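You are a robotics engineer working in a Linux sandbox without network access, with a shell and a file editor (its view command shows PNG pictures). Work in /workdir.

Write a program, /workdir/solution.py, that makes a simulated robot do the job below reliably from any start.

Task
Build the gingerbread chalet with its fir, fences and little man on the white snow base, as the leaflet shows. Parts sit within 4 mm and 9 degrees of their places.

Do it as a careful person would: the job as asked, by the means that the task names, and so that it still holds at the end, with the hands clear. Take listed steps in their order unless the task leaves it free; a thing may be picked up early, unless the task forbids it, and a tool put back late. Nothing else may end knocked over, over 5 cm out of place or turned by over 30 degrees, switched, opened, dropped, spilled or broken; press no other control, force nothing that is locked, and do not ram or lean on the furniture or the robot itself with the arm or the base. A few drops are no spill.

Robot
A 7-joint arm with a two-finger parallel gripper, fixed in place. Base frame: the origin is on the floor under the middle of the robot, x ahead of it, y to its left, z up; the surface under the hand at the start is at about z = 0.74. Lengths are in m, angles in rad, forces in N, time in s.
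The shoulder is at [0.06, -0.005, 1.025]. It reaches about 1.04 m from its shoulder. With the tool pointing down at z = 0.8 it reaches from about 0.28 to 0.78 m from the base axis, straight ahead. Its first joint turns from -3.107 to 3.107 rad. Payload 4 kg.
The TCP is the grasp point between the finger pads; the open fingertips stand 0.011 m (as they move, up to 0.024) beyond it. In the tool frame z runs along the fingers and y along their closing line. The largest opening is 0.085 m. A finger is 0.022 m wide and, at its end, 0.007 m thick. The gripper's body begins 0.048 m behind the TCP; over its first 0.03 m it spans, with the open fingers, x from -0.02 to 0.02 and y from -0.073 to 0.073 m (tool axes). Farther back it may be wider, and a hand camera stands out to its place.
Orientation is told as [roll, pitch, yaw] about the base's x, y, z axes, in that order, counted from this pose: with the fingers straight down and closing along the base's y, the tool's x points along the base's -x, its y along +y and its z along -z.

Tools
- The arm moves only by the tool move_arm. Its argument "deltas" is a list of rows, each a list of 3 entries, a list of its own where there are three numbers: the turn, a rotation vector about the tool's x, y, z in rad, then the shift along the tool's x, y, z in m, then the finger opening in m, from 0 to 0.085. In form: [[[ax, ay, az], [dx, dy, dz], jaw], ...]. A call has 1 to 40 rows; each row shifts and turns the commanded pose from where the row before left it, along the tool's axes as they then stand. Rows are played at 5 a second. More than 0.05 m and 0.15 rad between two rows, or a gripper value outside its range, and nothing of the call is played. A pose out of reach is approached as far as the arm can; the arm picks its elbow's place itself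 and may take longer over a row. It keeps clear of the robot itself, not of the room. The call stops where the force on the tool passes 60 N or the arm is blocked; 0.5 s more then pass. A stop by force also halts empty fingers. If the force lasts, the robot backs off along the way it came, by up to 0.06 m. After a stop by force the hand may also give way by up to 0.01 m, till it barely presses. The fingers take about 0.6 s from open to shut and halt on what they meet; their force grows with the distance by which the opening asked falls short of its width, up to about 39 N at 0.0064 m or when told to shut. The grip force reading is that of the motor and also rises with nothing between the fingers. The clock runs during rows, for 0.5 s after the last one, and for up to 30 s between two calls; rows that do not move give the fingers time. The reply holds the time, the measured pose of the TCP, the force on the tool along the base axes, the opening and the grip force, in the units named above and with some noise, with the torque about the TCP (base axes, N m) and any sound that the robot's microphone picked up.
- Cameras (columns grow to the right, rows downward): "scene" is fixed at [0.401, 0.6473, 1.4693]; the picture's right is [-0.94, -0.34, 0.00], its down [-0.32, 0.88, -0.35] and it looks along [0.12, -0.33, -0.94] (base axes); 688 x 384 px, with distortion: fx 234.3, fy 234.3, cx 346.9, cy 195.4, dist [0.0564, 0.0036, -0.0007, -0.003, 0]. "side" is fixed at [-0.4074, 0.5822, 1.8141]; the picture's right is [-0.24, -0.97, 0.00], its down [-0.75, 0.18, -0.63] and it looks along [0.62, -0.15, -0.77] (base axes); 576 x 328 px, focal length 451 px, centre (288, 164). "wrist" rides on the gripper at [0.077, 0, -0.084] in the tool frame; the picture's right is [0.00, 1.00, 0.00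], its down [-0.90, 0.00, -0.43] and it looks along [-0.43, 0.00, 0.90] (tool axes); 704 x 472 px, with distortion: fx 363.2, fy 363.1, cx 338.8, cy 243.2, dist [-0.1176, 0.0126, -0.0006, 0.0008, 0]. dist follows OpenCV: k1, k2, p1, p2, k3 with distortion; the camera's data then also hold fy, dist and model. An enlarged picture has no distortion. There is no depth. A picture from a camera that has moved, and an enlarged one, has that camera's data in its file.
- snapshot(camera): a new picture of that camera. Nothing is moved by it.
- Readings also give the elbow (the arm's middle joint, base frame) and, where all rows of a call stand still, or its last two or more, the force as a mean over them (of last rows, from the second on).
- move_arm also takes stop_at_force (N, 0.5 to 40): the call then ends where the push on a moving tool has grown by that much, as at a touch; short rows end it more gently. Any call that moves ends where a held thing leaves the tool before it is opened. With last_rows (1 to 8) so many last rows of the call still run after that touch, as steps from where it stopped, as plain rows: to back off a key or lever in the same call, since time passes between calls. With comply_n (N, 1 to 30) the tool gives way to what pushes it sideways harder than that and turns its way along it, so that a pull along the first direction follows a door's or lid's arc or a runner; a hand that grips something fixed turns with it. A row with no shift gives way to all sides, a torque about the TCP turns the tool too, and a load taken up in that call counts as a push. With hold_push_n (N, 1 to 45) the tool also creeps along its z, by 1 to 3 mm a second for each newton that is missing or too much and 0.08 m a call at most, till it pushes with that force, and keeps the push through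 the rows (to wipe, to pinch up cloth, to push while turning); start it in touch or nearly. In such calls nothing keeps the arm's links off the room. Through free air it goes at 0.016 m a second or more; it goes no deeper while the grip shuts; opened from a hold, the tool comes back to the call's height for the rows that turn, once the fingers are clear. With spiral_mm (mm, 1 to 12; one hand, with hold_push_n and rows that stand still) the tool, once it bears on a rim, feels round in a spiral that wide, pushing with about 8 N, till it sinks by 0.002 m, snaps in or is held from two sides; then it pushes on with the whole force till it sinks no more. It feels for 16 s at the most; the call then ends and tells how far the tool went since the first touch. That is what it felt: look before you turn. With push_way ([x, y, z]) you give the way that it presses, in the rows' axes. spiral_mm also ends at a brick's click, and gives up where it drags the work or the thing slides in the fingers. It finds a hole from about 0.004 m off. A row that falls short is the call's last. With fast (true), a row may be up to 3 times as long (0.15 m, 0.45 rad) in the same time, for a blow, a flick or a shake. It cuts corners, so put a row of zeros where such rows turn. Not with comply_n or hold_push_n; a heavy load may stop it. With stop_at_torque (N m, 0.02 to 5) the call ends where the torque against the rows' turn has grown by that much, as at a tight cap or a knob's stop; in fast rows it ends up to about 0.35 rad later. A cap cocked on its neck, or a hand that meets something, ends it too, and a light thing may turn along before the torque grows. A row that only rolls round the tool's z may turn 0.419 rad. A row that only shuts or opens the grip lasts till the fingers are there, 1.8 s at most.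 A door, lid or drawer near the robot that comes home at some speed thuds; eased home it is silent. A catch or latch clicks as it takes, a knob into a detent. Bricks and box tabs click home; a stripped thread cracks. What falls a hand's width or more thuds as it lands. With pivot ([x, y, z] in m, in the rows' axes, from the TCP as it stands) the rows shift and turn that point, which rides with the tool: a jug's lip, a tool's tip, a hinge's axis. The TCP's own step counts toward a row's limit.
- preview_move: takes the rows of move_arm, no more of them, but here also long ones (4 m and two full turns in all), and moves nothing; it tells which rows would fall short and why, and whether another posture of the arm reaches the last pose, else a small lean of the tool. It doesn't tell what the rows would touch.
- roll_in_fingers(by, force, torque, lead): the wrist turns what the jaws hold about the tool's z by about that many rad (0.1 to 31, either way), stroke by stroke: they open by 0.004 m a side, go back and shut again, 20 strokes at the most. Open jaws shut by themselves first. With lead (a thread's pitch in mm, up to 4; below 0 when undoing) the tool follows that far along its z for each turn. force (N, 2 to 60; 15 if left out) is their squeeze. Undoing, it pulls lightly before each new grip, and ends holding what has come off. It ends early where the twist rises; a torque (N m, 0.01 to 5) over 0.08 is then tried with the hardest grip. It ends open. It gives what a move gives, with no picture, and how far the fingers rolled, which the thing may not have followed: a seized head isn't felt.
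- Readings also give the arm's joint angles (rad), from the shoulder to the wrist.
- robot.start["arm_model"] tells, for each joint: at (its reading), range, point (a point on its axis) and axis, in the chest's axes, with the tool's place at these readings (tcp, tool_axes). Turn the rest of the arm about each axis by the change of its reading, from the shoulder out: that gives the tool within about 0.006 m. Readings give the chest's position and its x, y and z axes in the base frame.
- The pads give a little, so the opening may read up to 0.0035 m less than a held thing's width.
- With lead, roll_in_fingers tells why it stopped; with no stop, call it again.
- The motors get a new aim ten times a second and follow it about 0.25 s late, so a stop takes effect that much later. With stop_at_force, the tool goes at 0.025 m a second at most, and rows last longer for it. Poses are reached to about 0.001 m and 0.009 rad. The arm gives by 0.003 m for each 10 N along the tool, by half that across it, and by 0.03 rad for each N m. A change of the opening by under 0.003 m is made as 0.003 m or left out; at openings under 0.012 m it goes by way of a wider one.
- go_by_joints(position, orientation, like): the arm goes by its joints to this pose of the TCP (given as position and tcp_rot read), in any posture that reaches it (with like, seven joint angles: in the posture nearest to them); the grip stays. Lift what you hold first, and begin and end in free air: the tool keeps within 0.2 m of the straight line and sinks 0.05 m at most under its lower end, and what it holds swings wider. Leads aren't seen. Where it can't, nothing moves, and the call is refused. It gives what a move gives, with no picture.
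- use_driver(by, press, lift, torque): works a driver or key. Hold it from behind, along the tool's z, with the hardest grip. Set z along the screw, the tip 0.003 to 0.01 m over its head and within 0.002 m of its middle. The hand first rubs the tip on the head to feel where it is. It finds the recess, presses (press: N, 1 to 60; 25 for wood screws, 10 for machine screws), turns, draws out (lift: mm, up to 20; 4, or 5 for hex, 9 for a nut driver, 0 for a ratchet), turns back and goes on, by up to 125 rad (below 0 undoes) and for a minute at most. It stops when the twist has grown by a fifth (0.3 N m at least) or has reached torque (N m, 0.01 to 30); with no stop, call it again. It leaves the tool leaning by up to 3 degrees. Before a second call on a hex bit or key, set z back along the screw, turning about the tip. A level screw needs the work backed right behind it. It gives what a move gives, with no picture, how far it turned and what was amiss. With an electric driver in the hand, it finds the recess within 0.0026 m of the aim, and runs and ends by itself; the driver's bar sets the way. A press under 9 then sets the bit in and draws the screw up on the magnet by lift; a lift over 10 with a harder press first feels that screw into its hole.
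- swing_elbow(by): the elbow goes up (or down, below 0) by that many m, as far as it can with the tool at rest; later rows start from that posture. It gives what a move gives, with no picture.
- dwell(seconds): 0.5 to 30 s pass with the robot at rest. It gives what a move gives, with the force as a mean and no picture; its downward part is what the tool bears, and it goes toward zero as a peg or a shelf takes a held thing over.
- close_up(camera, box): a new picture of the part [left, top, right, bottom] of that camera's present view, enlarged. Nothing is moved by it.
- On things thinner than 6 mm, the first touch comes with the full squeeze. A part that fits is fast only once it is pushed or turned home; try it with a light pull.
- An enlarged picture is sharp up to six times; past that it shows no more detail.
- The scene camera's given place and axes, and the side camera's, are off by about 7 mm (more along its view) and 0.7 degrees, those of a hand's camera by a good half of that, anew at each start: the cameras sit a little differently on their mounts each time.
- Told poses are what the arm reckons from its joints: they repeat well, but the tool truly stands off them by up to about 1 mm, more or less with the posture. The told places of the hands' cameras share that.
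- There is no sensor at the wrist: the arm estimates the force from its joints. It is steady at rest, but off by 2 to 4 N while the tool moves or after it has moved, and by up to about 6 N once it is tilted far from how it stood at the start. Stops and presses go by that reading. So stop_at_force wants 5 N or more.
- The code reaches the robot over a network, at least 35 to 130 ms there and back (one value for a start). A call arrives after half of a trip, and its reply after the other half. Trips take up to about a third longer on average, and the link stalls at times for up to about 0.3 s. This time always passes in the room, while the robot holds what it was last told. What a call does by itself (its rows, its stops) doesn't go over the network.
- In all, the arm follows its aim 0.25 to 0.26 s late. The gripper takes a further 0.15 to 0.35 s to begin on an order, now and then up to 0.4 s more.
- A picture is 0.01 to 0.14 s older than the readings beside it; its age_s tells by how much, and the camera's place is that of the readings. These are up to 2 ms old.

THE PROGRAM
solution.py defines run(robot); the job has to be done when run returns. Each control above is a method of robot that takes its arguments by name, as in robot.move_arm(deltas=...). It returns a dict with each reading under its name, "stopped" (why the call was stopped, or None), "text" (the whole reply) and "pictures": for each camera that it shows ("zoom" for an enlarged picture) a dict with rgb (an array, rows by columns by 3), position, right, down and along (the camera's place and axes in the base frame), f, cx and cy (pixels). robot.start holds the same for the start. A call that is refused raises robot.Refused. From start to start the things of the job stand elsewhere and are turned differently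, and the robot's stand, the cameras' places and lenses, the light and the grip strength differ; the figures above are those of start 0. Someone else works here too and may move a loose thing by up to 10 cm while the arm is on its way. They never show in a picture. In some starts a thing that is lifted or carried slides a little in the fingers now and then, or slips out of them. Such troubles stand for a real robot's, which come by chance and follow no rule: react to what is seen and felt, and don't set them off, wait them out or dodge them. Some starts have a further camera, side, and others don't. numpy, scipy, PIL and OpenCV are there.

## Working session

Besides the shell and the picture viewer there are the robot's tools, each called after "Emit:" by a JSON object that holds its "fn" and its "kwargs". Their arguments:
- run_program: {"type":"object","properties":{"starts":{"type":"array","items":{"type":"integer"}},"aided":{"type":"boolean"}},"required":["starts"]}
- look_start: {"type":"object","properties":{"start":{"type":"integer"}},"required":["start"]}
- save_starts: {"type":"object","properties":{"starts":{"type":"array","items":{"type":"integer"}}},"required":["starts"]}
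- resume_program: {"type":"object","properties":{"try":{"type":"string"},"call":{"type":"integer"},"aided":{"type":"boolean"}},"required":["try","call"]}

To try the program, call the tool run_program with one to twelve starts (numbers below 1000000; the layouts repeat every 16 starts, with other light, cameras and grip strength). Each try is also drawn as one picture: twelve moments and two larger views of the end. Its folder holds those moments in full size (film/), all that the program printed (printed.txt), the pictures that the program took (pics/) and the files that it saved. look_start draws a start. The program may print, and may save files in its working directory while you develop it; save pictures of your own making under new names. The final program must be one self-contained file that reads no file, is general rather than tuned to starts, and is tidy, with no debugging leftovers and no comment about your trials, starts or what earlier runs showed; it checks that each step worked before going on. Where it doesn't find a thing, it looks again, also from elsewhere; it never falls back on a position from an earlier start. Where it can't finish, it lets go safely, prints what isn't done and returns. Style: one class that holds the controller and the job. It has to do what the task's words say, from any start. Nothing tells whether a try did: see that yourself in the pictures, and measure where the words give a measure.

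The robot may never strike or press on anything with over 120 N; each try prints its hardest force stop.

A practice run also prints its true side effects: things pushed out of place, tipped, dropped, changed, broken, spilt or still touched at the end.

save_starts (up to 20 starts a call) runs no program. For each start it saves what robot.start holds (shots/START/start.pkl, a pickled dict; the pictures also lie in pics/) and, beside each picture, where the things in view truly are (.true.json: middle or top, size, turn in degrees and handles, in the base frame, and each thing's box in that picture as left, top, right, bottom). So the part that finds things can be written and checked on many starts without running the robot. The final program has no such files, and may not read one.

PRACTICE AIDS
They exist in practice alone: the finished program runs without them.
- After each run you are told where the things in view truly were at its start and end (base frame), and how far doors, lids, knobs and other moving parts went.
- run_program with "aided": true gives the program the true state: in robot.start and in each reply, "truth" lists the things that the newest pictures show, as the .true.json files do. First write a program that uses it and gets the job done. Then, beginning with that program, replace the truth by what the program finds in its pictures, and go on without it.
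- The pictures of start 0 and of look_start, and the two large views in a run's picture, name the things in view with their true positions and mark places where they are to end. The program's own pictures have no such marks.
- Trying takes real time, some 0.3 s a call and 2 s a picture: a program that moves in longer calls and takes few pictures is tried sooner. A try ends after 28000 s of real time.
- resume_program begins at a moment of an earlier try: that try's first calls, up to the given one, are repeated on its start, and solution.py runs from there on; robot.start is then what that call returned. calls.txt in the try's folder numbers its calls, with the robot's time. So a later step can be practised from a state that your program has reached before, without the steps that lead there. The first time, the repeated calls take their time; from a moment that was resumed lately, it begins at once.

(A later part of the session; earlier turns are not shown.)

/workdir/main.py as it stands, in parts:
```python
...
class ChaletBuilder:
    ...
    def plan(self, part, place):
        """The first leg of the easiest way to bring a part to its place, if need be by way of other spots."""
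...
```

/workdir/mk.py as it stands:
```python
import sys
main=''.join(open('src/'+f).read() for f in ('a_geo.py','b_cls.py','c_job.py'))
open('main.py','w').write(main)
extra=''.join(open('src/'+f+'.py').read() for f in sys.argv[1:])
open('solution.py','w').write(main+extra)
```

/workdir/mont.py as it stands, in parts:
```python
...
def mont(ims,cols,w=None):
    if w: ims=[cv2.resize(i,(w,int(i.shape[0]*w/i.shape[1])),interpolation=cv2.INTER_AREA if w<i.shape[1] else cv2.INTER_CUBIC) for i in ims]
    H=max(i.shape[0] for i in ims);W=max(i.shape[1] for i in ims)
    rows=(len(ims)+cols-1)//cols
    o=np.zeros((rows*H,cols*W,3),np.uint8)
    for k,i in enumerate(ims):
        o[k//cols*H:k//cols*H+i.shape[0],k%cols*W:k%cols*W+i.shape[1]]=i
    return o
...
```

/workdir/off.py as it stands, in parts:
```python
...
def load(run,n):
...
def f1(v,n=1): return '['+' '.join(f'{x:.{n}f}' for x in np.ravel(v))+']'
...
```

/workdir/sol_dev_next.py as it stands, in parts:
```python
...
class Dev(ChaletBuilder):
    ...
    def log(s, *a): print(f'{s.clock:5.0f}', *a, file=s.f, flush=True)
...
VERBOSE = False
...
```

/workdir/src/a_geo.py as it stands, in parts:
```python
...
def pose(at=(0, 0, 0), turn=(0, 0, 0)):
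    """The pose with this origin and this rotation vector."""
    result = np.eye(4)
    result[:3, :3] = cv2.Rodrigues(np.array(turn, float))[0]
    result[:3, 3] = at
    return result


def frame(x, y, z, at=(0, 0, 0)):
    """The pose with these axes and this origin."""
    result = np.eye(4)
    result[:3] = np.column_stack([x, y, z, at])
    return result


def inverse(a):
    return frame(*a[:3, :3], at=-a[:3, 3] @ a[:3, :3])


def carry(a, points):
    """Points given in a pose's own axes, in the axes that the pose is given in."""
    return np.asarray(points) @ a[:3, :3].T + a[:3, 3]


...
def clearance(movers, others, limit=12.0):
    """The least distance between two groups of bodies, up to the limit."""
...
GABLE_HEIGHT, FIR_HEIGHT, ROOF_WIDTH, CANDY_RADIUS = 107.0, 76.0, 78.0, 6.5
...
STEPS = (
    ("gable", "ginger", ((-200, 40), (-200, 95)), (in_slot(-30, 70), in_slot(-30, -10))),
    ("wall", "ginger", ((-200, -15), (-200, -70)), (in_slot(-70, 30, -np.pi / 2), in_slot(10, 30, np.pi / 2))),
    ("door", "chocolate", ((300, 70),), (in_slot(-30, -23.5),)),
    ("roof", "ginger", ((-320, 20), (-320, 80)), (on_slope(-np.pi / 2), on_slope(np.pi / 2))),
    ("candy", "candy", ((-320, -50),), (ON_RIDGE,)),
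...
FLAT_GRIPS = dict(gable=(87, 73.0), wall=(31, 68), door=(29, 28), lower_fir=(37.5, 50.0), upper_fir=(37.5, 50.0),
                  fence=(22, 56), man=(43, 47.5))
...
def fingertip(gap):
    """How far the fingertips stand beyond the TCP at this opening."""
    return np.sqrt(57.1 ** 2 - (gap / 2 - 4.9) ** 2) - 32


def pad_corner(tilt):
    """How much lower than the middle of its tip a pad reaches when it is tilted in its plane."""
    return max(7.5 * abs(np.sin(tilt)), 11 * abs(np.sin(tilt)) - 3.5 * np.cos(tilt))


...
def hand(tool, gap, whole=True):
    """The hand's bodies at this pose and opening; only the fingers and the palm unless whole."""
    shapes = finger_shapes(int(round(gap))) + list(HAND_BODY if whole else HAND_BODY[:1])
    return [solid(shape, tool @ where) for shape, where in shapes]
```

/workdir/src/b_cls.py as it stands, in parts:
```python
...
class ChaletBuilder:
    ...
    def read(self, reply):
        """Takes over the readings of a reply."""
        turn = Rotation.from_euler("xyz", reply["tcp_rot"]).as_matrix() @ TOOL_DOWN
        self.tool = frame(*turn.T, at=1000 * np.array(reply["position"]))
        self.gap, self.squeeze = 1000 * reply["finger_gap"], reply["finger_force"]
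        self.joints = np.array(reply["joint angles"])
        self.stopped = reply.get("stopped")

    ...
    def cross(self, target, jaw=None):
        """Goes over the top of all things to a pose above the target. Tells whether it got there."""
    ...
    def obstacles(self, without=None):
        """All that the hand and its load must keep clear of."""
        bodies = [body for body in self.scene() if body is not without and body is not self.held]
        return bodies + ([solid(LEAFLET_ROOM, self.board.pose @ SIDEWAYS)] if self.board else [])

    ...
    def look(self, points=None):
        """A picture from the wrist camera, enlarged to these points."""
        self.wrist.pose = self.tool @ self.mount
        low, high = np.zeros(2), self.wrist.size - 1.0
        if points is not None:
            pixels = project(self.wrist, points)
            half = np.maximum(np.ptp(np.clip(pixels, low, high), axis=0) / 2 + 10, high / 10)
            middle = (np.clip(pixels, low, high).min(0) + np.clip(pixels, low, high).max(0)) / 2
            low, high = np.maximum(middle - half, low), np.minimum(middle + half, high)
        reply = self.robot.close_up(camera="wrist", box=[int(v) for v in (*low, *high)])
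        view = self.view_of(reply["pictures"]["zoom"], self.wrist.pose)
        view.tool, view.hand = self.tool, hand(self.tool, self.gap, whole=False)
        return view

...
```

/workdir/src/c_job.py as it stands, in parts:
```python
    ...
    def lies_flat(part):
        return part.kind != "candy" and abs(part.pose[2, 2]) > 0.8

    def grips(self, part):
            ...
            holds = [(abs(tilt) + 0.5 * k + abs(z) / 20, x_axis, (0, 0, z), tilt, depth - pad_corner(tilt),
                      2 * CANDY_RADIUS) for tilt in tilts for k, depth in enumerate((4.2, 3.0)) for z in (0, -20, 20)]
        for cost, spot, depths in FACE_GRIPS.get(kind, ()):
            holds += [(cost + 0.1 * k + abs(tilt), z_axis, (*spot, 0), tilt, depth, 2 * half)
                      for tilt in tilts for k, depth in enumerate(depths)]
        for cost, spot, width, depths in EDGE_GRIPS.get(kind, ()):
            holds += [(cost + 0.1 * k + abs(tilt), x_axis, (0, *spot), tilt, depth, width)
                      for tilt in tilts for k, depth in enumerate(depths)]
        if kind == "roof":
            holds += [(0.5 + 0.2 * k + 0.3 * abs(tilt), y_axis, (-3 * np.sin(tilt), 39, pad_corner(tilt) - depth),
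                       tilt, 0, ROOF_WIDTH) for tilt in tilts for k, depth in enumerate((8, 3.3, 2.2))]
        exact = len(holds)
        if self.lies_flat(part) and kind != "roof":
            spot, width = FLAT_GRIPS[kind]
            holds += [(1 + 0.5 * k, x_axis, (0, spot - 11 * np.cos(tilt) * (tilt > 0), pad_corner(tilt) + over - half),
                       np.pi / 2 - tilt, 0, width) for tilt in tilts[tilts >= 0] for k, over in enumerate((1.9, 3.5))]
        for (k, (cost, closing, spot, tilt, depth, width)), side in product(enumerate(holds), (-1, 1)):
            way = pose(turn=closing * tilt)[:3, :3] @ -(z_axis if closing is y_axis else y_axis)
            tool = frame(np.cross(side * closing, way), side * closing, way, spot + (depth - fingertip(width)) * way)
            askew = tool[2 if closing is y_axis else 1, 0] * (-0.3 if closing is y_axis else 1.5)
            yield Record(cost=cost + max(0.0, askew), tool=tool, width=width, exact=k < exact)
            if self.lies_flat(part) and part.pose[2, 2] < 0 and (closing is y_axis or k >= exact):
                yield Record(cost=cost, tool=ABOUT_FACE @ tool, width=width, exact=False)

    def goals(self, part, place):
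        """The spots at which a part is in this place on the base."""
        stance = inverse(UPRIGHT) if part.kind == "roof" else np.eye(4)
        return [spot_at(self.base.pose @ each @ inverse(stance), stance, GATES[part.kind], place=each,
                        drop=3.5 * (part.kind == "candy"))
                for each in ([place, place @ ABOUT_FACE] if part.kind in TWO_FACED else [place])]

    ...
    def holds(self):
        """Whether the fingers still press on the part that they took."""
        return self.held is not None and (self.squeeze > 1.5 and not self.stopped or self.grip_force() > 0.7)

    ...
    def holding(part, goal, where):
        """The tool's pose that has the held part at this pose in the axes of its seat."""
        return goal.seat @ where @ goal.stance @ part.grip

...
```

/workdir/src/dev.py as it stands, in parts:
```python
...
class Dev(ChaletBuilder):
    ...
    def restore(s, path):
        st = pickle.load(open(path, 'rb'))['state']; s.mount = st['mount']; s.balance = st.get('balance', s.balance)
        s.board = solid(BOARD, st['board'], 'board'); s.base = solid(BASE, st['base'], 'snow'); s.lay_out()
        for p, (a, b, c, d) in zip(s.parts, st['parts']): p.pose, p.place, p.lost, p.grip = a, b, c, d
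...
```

View /workdir/runs/055_start100/film.png

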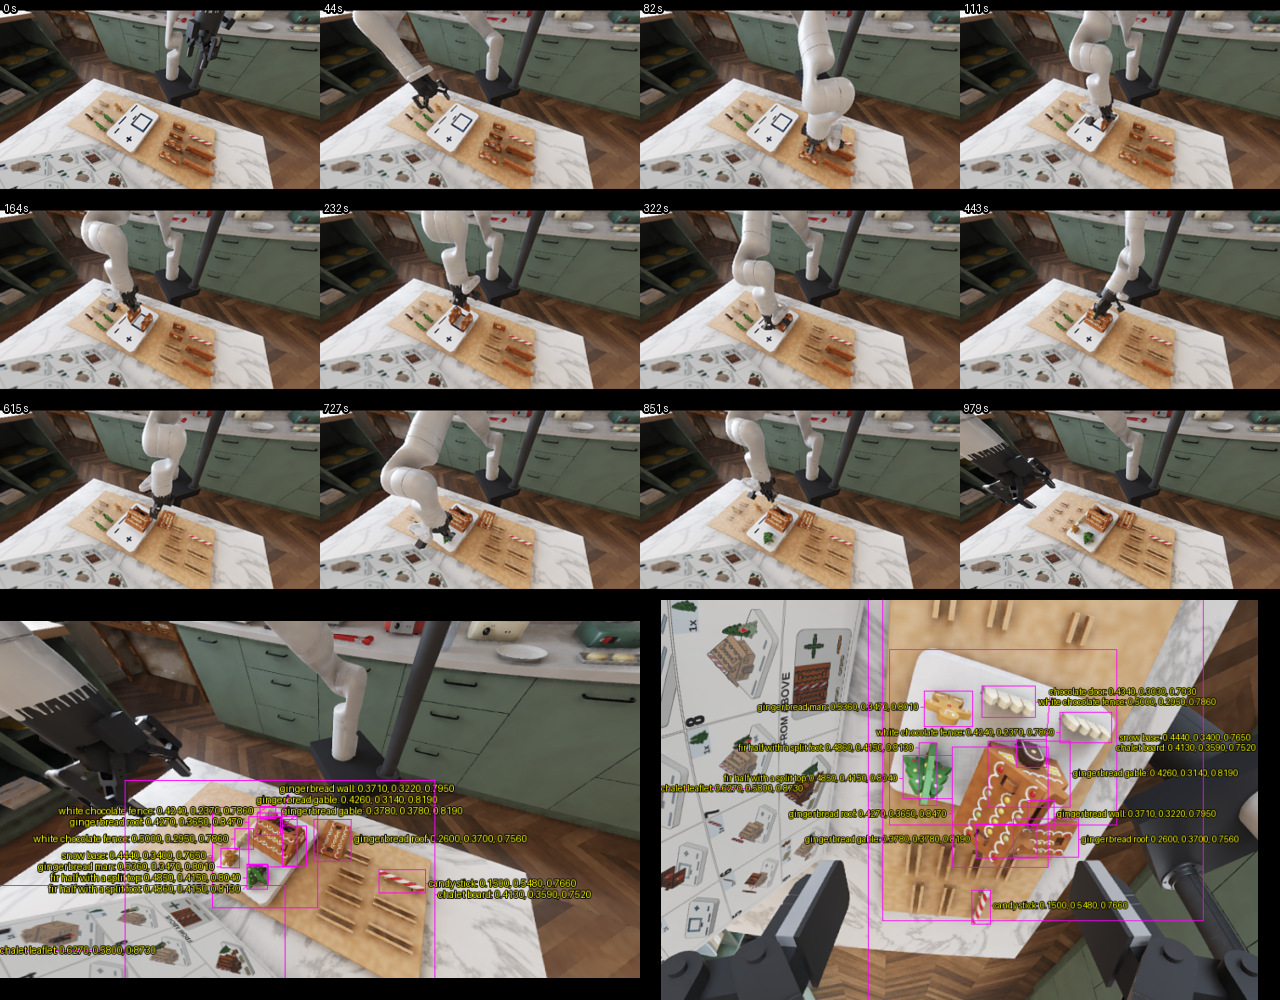

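```bash
cd /workdir; sed -n 361,392p runs/055_start100/calls.txt | awk '{printf "%s:%s ", $1,$2}'; echo; cat mont.py; ls runs/055_start100/pics | grep png | awk -F_ '$1>=354 && $1<=440' | tr '\n' ' '; python3 - <<'E'
import cv2,numpy as np,glob
fs=[f'runs/055_start100/pics/{n}_zoom.png' for n in ('356','361','393','418','428','433')]
ims=[]
for f in fs:
    im=cv2.imread(f); k=min(420/im.shape[1],300/im.shape[0]); im=cv2.resize(im,None,fx=k,fy=k,interpolation=cv2.INTER_AREA)
    t=np.zeros((300,420,3),np.uint8); t[:im.shape[0],:im.shape[1]]=im; cv2.putText(t,f[-12:-9],(4,18),0,.6,(0,255,255),2); ims.append(t)
cv2.imwrite('v/s100.png',np.vstack([np.hstack(ims[:3]),np.hstack(ims[3:])]))
E
```

```text
361:530.3 362:531.2 363:533.9 364:535.1 365:536.0 366:537.1 367:538.1 368:539.2 369:540.0 370:540.7 371:541.4 372:543.0 373:545.2 374:553.8 375:558.5 376:559.2 377:559.9 378:560.7 379:561.4 380:562.2 381:562.9 382:563.6 383:564.4 384:565.1 385:566.1 386:567.6 387:568.5 388:571.1 389:579.6 390:580.6 391:581.5 392:583.3 
import cv2,numpy as np,sys
def mont(ims,cols,w=None):
    if w: ims=[cv2.resize(i,(w,int(i.shape[0]*w/i.shape[1])),interpolation=cv2.INTER_AREA if w<i.shape[1] else cv2.INTER_CUBIC) for i in ims]
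    H=max(i.shape[0] for i in ims);W=max(i.shape[1] for i in ims)
    rows=(len(ims)+cols-1)//cols
    o=np.zeros((rows*H,cols*W,3),np.uint8)
    for k,i in enumerate(ims):
        o[k//cols*H:k//cols*H+i.shape[0],k%cols*W:k%cols*W+i.shape[1]]=i
    return o
if __name__=='__main__':
    out,cols,w=sys.argv[1],int(sys.argv[2]),int(sys.argv[3])
    ims=[]
    for f in sys.argv[4:]:
        i=cv2.imread(f); cv2.putText(i,f[-28:],(5,15),0,.5,(0,255,255),1); ims.append(i)
    cv2.imwrite(out,mont(ims,cols,w or None))
354_zoom.png 356_zoom.png 363_zoom.png 369_zoom.png 380_zoom.png 383_zoom.png 385_zoom.png 389_zoom.png 391_zoom.png 398_zoom.png 404_zoom.png 438_zoom.png [ WARN:0@0.056] global loadsave.cpp:275 findDecoder imread_('runs/055_start100/pics/361_zoom.png'): can't open/read file: check file path/integrity
Traceback (most recent call last):
  File "<stdin>", line 5, in <module>
AttributeError: 'NoneType' object has no attribute 'shape'
```

View /workdir/v/s100.png

```text
The path /workdir/v/s100.png does not exist. Please provide a valid path.
```

```bash
cd /workdir; python3 - <<'E'
import cv2,numpy as np,glob
from mont import mont
r='runs/055_start100'
calls=[int(l.split()[0]) for l in open(r+'/calls.txt') if 'close_up' in l]
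pics=sorted(glob.glob(r+'/pics/*_zoom.png')); print(len(calls),len(pics))
m=dict(zip(calls,pics)); ims=[]
for n in (356,361,393,418,428,433):
    im=cv2.imread(m[n]); k=min(420/im.shape[1],300/im.shape[0]); im=cv2.resize(im,None,fx=k,fy=k,interpolation=cv2.INTER_AREA); cv2.putText(im,str(n),(4,18),0,.6,(0,255,255),2); ims.append(im)
cv2.imwrite('v/s100.png',mont(ims,3))
E
```

```text
110 110
```

View /workdir/v/s100.png

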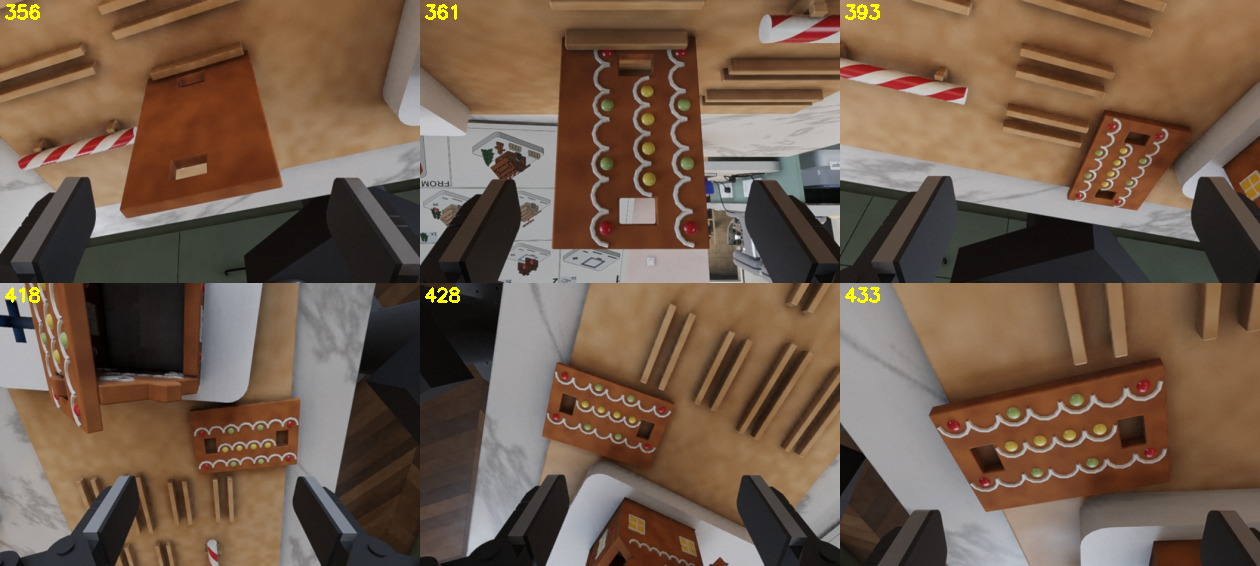

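```bash
cd /workdir; cat > solution.py <<'E'
import numpy as np, cv2
def run(robot):
    s = robot.start
    print(s['clock'], np.round(s['position'],4), np.round(s['tcp_rot'],3), s['finger_gap'], s['finger_force'], s.get('stopped'), np.round(s['joint angles'],2))
    out=[]
    for _ in range(8):
        r = robot.dwell(seconds=0.5); out.append(f"{1000*r['finger_gap']:.1f}/{r['finger_force']:.1f}")
    print(*out)
    r = robot.snapshot(camera='wrist'); cv2.imwrite('held.png', np.asarray(r['pictures']['wrist']['rgb'])[:,:,::-1])
    for t in r.get('truth') or []:
        if 'roof' in t['name']: print(t.get('centre') or t.get('middle'), t.get('yaw'), t.get('tilt'))
E
```

```text
(no output)
```

Emit:
{"fn": "resume_program", "kwargs": {"try": "055_start100", "call": 373, "aided": true}}

```text
start 100: the program ran to its end; ended at 554 s after 9 calls; force stops 0; side effects: chalet roof is still touched; picture: runs/056_start100/film.png
truly, at the start (base frame, m): snow base middle [0.444, 0.34, 0.765], turned 37.0 degrees; gingerbread gable middle [0.299, 0.527, 0.805], turned -45.0 degrees; gingerbread wall middle [0.221, 0.449, 0.781], turned -45.0 degrees; gingerbread roof middle [0.199, 0.597, 0.791], turned -45.0 degrees; white chocolate fence middle [0.599, 0.12, 0.772], turned -45.0 degrees; gingerbread gable middle [0.337, 0.567, 0.805], turned -45.0 degrees; gingerbread wall middle [0.26, 0.488, 0.781], turned -45.0 degrees; gingerbread roof middle [0.241, 0.64, 0.791], turned -45.0 degrees; white chocolate fence middle [0.637, 0.159, 0.772], turned -45.0 degrees; candy stick middle [0.15, 0.548, 0.766], turned -126.0 degrees; chocolate door middle [0.676, 0.198, 0.779], turned -45.0 degrees; fir half with a split top middle [0.573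, 0.257, 0.79], turned -45.0 degrees; fir half with a split foot middle [0.611, 0.296, 0.799], turned -45.0 degrees; gingerbread man middle [0.513, 0.197, 0.787], turned -45.0 degrees; chalet board middle [0.413, 0.359, 0.752], turned -45.0 degrees
truly, at the end (base frame, m): snow base middle [0.444, 0.34, 0.765], turned 37.0 degrees; gingerbread gable middle [0.378, 0.378, 0.819], turned -143.0 degrees; gingerbread wall middle [0.434, 0.371, 0.795], turned -53.0 degrees; gingerbread roof middle [0.427, 0.365, 0.847], turned 127.0 degrees; white chocolate fence middle [0.599, 0.12, 0.772], turned -45.0 degrees; gingerbread gable middle [0.426, 0.314, 0.819], turned -143.0 degrees; gingerbread wall middle [0.371, 0.322, 0.795], turned -53.0 degrees; gingerbread roof middle [0.259, 0.49, 1.016], turned 45.0 degrees; white chocolate fence middle [0.637, 0.159, 0.772], turned -45.0 degrees; candy stick middle [0.15, 0.548, 0.766], turned -167.0 degrees; chocolate door middle [0.434, 0.303, 0.793], turned 37.0 degrees; fir half with a split top middle [0.573, 0.257, 0.79], turned -45.0 degrees; fir half with a split foot middle [0.611, 0.296, 0.799], turned -45.0 degrees; gingerbread man middle [0.513, 0.197, 0.787], turned -45.0 degrees; chalet board middle [0.413, 0.359, 0.752], turned -45.0 degrees; chalet leaflet middle [0.627, 0.58, 0.873], turned -55.0 degrees
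545.2 [0.2489 0.4799 1.0235] [ 0.009 -0.878  0.79 ] 0.076 4.2 None [ 1.46  0.2  -0.04  2.13  1.46  0.52  1.21]
76.0/4.3 76.0/3.9 76.0/4.1 76.0/3.7 76.0/3.5 76.0/4.0 76.0/3.5 76.0/4.3
[0.427, 0.365, 0.847] 127.0 45
[0.259, 0.49, 1.016] 45.0 90
```

```bash
cd /workdir; cp sol_final.py solution.py; for f in runs/04[468]_start*/log.txt runs/054*/log.txt; do grep -A8 "PICK c.* roof \[[^]]*\] \[[^]]*\] \[[^]]*\] cost [0-9.]* True" $f | grep -B8 " grasp True 7[0-9]\." | grep -E "PICK c" | sed -E 's/.*roof //; s/ cost.*//'; done | sort | uniq -c
```

```text
     14 [-7 39 12] [0.64 0.00 -0.77] [0.77 -0.00 0.64]
      5 [-7 39 13] [0.64 0.00 -0.77] [0.77 -0.00 0.64]
      1 [-8 39 12] [0.77 0.00 -0.64] [0.64 -0.00 0.77]
      2 [-8 39 13] [0.77 0.00 -0.64] [0.64 -0.00 0.77]
     10 [7 39 12] [-0.64 0.00 -0.77] [-0.77 0.00 0.64]
      2 [7 39 13] [-0.64 0.00 -0.77] [-0.77 0.00 0.64]
      5 [8 39 12] [-0.77 0.00 -0.64] [-0.64 0.00 0.77]
      1 [8 39 13] [-0.77 0.00 -0.64] [-0.64 0.00 0.77]
```

```bash
cd /workdir; grep -n -E "PICK c.* roof" runs/048_start84/log.txt | cut -c1-110; cat > t44.py <<'E'
# a roof lying flat where it fell in start 100: is there a plan?
from off import *
import time
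def scene():
    c,b,_,_=load('048_start84',148); c.held=None
    return c,b
if __name__=='__main__':
    c,b=scene(); place=[p for p in STEPS[3][3] if not any(q.place is not None and np.allclose(q.place,p) for q in c.parts)][0]
    for yaw in (47,227):
        b.pose=pose((260,370,c.board.pose[2,3]+4),(0,0,np.radians(yaw)))@pose(-b.shape.middle)
        print('on board',f1(carry(inverse(c.board.pose),carry(b.pose,b.shape.middle))),'clear of base',clearance([b],[c.base]),'rails',clearance([b],c.rails))
        t=time.time(); p=c.plan(b,place); print(yaw,p and (p.cost,f1(p.grip[:3,3]),f1(p.grip[:3,2],2),p.goal.place is not None,p.goal.risk),f'{time.time()-t:.0f}s')
    for x in range(-50,51,10):
        row=[]
        for tilt in (-0.7,-0.35,0,0.35,0.7):
            way=pose(turn=(0,tilt,0))[:3,:3]@-np.eye(3)[2]; y=np.eye(3)[1]
            tool=b.pose@frame(np.cross(y,way),y,way,np.array((x,39,pad_corner(tilt)-2.2))-fingertip(78)*way)
            row.append(min(clearance(hand(tool,g,False),[o for o in c.obstacles(b) if o is not c.board],9) for g in (78,85)))
        print(x,f1(row))
E
OMP_NUM_THREADS=1 python3 t44.py
```

```text
247:  550 PICK c416 roof [3 65 0] [-0.17 -0.98 0.00] [0.98 -0.17 0.00] cost 0.19 True real 732
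288:  608 PICK c449 roof [10 62 0] [-0.64 -0.77 0.00] [0.77 -0.64 0.00] cost 5.10 False real 815
294:  643 PICK c460 roof [10 62 0] [-0.64 -0.77 0.00] [0.77 -0.64 0.00] cost 5.10 False real 847
331:  710 PICK c494 roof [7 39 12] [-0.64 0.00 -0.77] [-0.77 0.00 0.64] cost 1.54 True real 932
on board [-116.6 -98.9 4.0] clear of base 10.402488979500516 rails 9.177421040062383
47 None 49s
on board [-116.6 -98.9 4.0] clear of base 10.402488979500475 rails 9.17742104006244
227 None 51s
-50 [-0.9 -3.0 -3.3 -3.9 -5.2]
-40 [-2.4 -3.4 -4.4 -5.4 -6.4]
-30 [-4.1 -5.0 -6.0 -6.2 -6.1]
-20 [-5.5 -6.1 -6.1 -6.1 -6.0]
-10 [-6.1 -6.1 -6.2 -5.4 -3.3]
0 [-6.4 -6.1 -3.6 0.1 3.6]
10 [-5.2 -2.0 3.6 7.9 9.0]
20 [-4.0 4.4 9.0 9.0 9.0]
30 [-3.2 6.6 9.0 9.0 9.0]
40 [-1.7 9.0 9.0 9.0 9.0]
50 [2.9 9.0 9.0 9.0 9.0]
```

Emit:
{"fn": "save_starts", "kwargs": {"starts": [100]}}

```text
shots/100: start.pkl, pics/000_scene.true.json, pics/000_wrist.true.json, pics/000_side.true.json
```

```bash
cd /workdir; python3 - <<'E'
p='src/c_job.py'; s=open(p).read()
old=s[s.index('''        if kind == "roof":
            holds += [(0.5 + 0.2 * k'''):s.index("            spot, width = FLAT_GRIPS[kind]")]
new='''        if kind == "roof":
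            holds += [(0.5 + 0.2 * k + 0.3 * abs(tilt), y_axis, (-3 * np.sin(tilt), 39, pad_corner(tilt) - depth),
                       tilt, 0, ROOF_WIDTH) for tilt in tilts for k, depth in enumerate((8, 3.3, 2.2))]
        exact = len(holds)
        if self.lies_flat(part) and kind == "roof":
            holds += [(1 + abs(x) / 20 + abs(tilt), y_axis, (x, 39, pad_corner(tilt) - 2.2), tilt, 0, ROOF_WIDTH)
                      for tilt in tilts[::2] for x in (-30, -15, 15, 30)]
        elif self.lies_flat(part):
'''
s=s.replace(old,new); open(p,'w').write(s)
E
python3 mk.py; OMP_NUM_THREADS=1 python3 t44.py | head -4; cat src/exp9.py; cat > src/exp10.py <<'E'


START = 100; VERBOSE = True
def run(robot):
    c = Dev(robot); mount = c.mount
    c.restore('/workdir/runs/048_start84/F160.pk'); c.mount = mount
    part = [p for p in c.parts if p.kind == 'roof' and p.place is None][0]
    place = [p for p in STEPS[3][3] if not any(q.place is not None and np.allclose(q.place, p) for q in c.parts)][0]
    part.pose = c.parts[3].stand @ pose((39, 58, 0), (0, 0, np.pi / 2))
    plan = c.plan(part, place) or c.log('noplan')
    part.grip = pickle.load(open('/workdir/runs/048_start84/F168.pk', 'rb'))['state']['parts'][[k for k, p in enumerate(c.parts) if p is part][0]][3]
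    c.held, c.jaw, c.adrift, home = part, 76.4, False, c.tool
    goal = c.goals(part, place)[0]; c.log('grip', f1(part.grip[:3, 3]), f1(carry(c.tool @ inverse(part.grip), part.shape.middle)))
    for k in range(3):
        for target in (c.holding(part, goal, pose((0, 31.5, 0))), home):
            ok = c.cross(target); c.log('CROSS', ok, c.holds()); c.look()
            if not c.holds(): return
E
grep -n -E "fit1(6[0-9]|7[0-2]) " runs/048_start84/log.txt | cut -c1-70
```

```text
on board [-116.6 -98.9 4.0] clear of base 10.402488979500516 rails 9.177421040062383
47 (np.float64(7.77001668029821), '[-15.0 39.0 11.6]', '[0.00 0.00 -1.00]', False, 1.0) 12s
on board [-116.6 -98.9 4.0] clear of base 10.402488979500475 rails 9.17742104006244
227 (np.float64(7.771156880711324), '[15.0 39.0 11.6]', '[0.00 0.00 -1.00]', False, 1.0) 11s

START = 1
def run(robot):
    c = Dev(robot)
    print('joints', f1(c.joints, 2), 'tool', f1(c.tool[:3, 3]), 'limits', f1(c.arm.limits, 2))
    first = c.posture(c.tool); print('posture', None if first is None else f1(first, 2))
    angles = Rotation.from_matrix(c.tool[:3, :3] @ TOOL_DOWN).as_euler("xyz")
    for like in (first, c.joints):
        try:
            r = robot.go_by_joints(position=(c.tool[:3, 3] / 1000).tolist(), orientation=angles.tolist(), like=like.tolist())
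            print('ok', f1(r['joint angles'], 2), r.get('stopped'))
        except robot.Refused as e:
            print('refused', e)
313:  689 fit160 L[61] roof* 0.90/68 [-0.00 0.00 -0.06][0 1 0]
314:  689 fit161 L[61] roof* 0.88/66 [-0.24 0.42 0.00][-0 -0 -1]
318:  697 fit162 L[62] roof* 0.91/68 [0.00 0.00 0.09][3 -3 -0]
319:  697 fit163 L[62] roof* 1.00/66 [-0.03 0.02 -0.00][0 -0 2]
323:  698 fit164 L[63] roof* 0.91/66 [0.00 -0.00 -0.03][1 0 0]
324:  698 fit165 L[63] roof* 1.00/62 [0.05 0.00 -0.00][0 0 0]
328:  710 fit166 L[64] roof 0.80/217 [-0.29 -0.37 -0.97][13 1 3]
332:  725 fit167 L[65] roof 0.91/163 [0.08 0.12 -0.67][-3 -2 -0]
338:  761 fit168 L[66] roof* 0.63/199 [0.16 -0.07 0.01][-0 -0 4]
339:  761 fit169 L[66] roof* 0.70/216 [-5.77 -0.00 -0.11][-0 3 0]
340:  761 fit170 L[66] roof* 0.63/199 [0.16 -0.07 0.01][-0 -0 4]
341:  761 fit171 L[66] roof* 0.70/216 [-5.77 -0.00 -0.11][-0 3 0]
343:  761 fit172 L[66] base 0.92/140 [0.25 0.84 0.13][-0 0 -1]
```

```bash
cd /workdir && ls && wc -l src/*.py sol_final.py solution.py && diff sol_final.py solution.py; cat src/exp10.py; cat mk.py
```

```text
a.txt
a1.txt
a2.txt
cal14.npy
cal14b.npy
cal_multi.pk
calib0.py
calib1.py
calib2.py
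calib3.py
f0.txt
f1.txt
fing1.py
layouts.py
lib0.py
m1.py
m2.py
main.py
main_t.py
meas.py
mk.py
mont.py
n2.txt
n3.txt
n4.txt
new13.txt
off.py
old13.txt
pics
prof
rect1.py
runs
sc.py
scan.py
shots
show.py
slides.py
sol_030.py
sol_033.py
sol_034.py
sol_044.py
sol_046.py
sol_048.py
sol_dev_next.py
sol_final.py
solution.py
src
src_bak10
src_bak11
src_bak12
src_bak13
src_bak14
src_bak15
src_bak3
src_bak5
src_bak6
src_bak7
src_bak8
src_bak9
start0
t1.py
t10.py
t11.py
t12.py
t13.py
t14.py
t15.py
t16.py
t17.py
t18.py
t19.py
t2.py
t20.py
t21.py
t22.py
t23.py
t24.py
t25.py
t26.py
t27.py
t28.py
t29.py
t3.py
t30.py
t31.py
t32.py
t33.py
t34.py
t35.py
t36.py
t37.py
t38.py
t39.py
t4.py
t40.py
t41.py
t42.py
t43.py
t44.py
t5.py
t6.py
t7.py
t8.py
t9.py
tcol.py
tplan.py
truth.py
tspot.py
v
   398 src/a_geo.py
   592 src/b_cls.py
   540 src/c_job.py
   117 src/dev.py
    28 src/drop.py
     7 src/exp1.py
    17 src/exp10.py
    14 src/exp2.py
    26 src/exp3.py
    26 src/exp4.py
    23 src/exp5.py
    24 src/exp6.py
    30 src/exp7.py
    20 src/exp8.py
    13 src/exp9.py
  1527 sol_final.py
  1530 solution.py
  4932 total
1128c1128,1131
<         if self.lies_flat(part) and kind != "roof":
---
>         if self.lies_flat(part) and kind == "roof":
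>             holds += [(1 + abs(x) / 20 + abs(tilt), y_axis, (x, 39, pad_corner(tilt) - 2.2), tilt, 0, ROOF_WIDTH)
>                       for tilt in tilts[::2] for x in (-30, -15, 15, 30)]
>         elif self.lies_flat(part):


START = 100; VERBOSE = True
def run(robot):
    c = Dev(robot); mount = c.mount
    c.restore('/workdir/runs/048_start84/F160.pk'); c.mount = mount
    part = [p for p in c.parts if p.kind == 'roof' and p.place is None][0]
    place = [p for p in STEPS[3][3] if not any(q.place is not None and np.allclose(q.place, p) for q in c.parts)][0]
    part.pose = c.parts[3].stand @ pose((39, 58, 0), (0, 0, np.pi / 2))
    plan = c.plan(part, place) or c.log('noplan')
    part.grip = pickle.load(open('/workdir/runs/048_start84/F168.pk', 'rb'))['state']['parts'][[k for k, p in enumerate(c.parts) if p is part][0]][3]
    c.held, c.jaw, c.adrift, home = part, 76.4, False, c.tool
    goal = c.goals(part, place)[0]; c.log('grip', f1(part.grip[:3, 3]), f1(carry(c.tool @ inverse(part.grip), part.shape.middle)))
    for k in range(3):
        for target in (c.holding(part, goal, pose((0, 31.5, 0))), home):
            ok = c.cross(target); c.log('CROSS', ok, c.holds()); c.look()
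            if not c.holds(): return
import sys
main=''.join(open('src/'+f).read() for f in ('a_geo.py','b_cls.py','c_job.py'))
open('main.py','w').write(main)
extra=''.join(open('src/'+f+'.py').read() for f in sys.argv[1:])
open('solution.py','w').write(main+extra)
```

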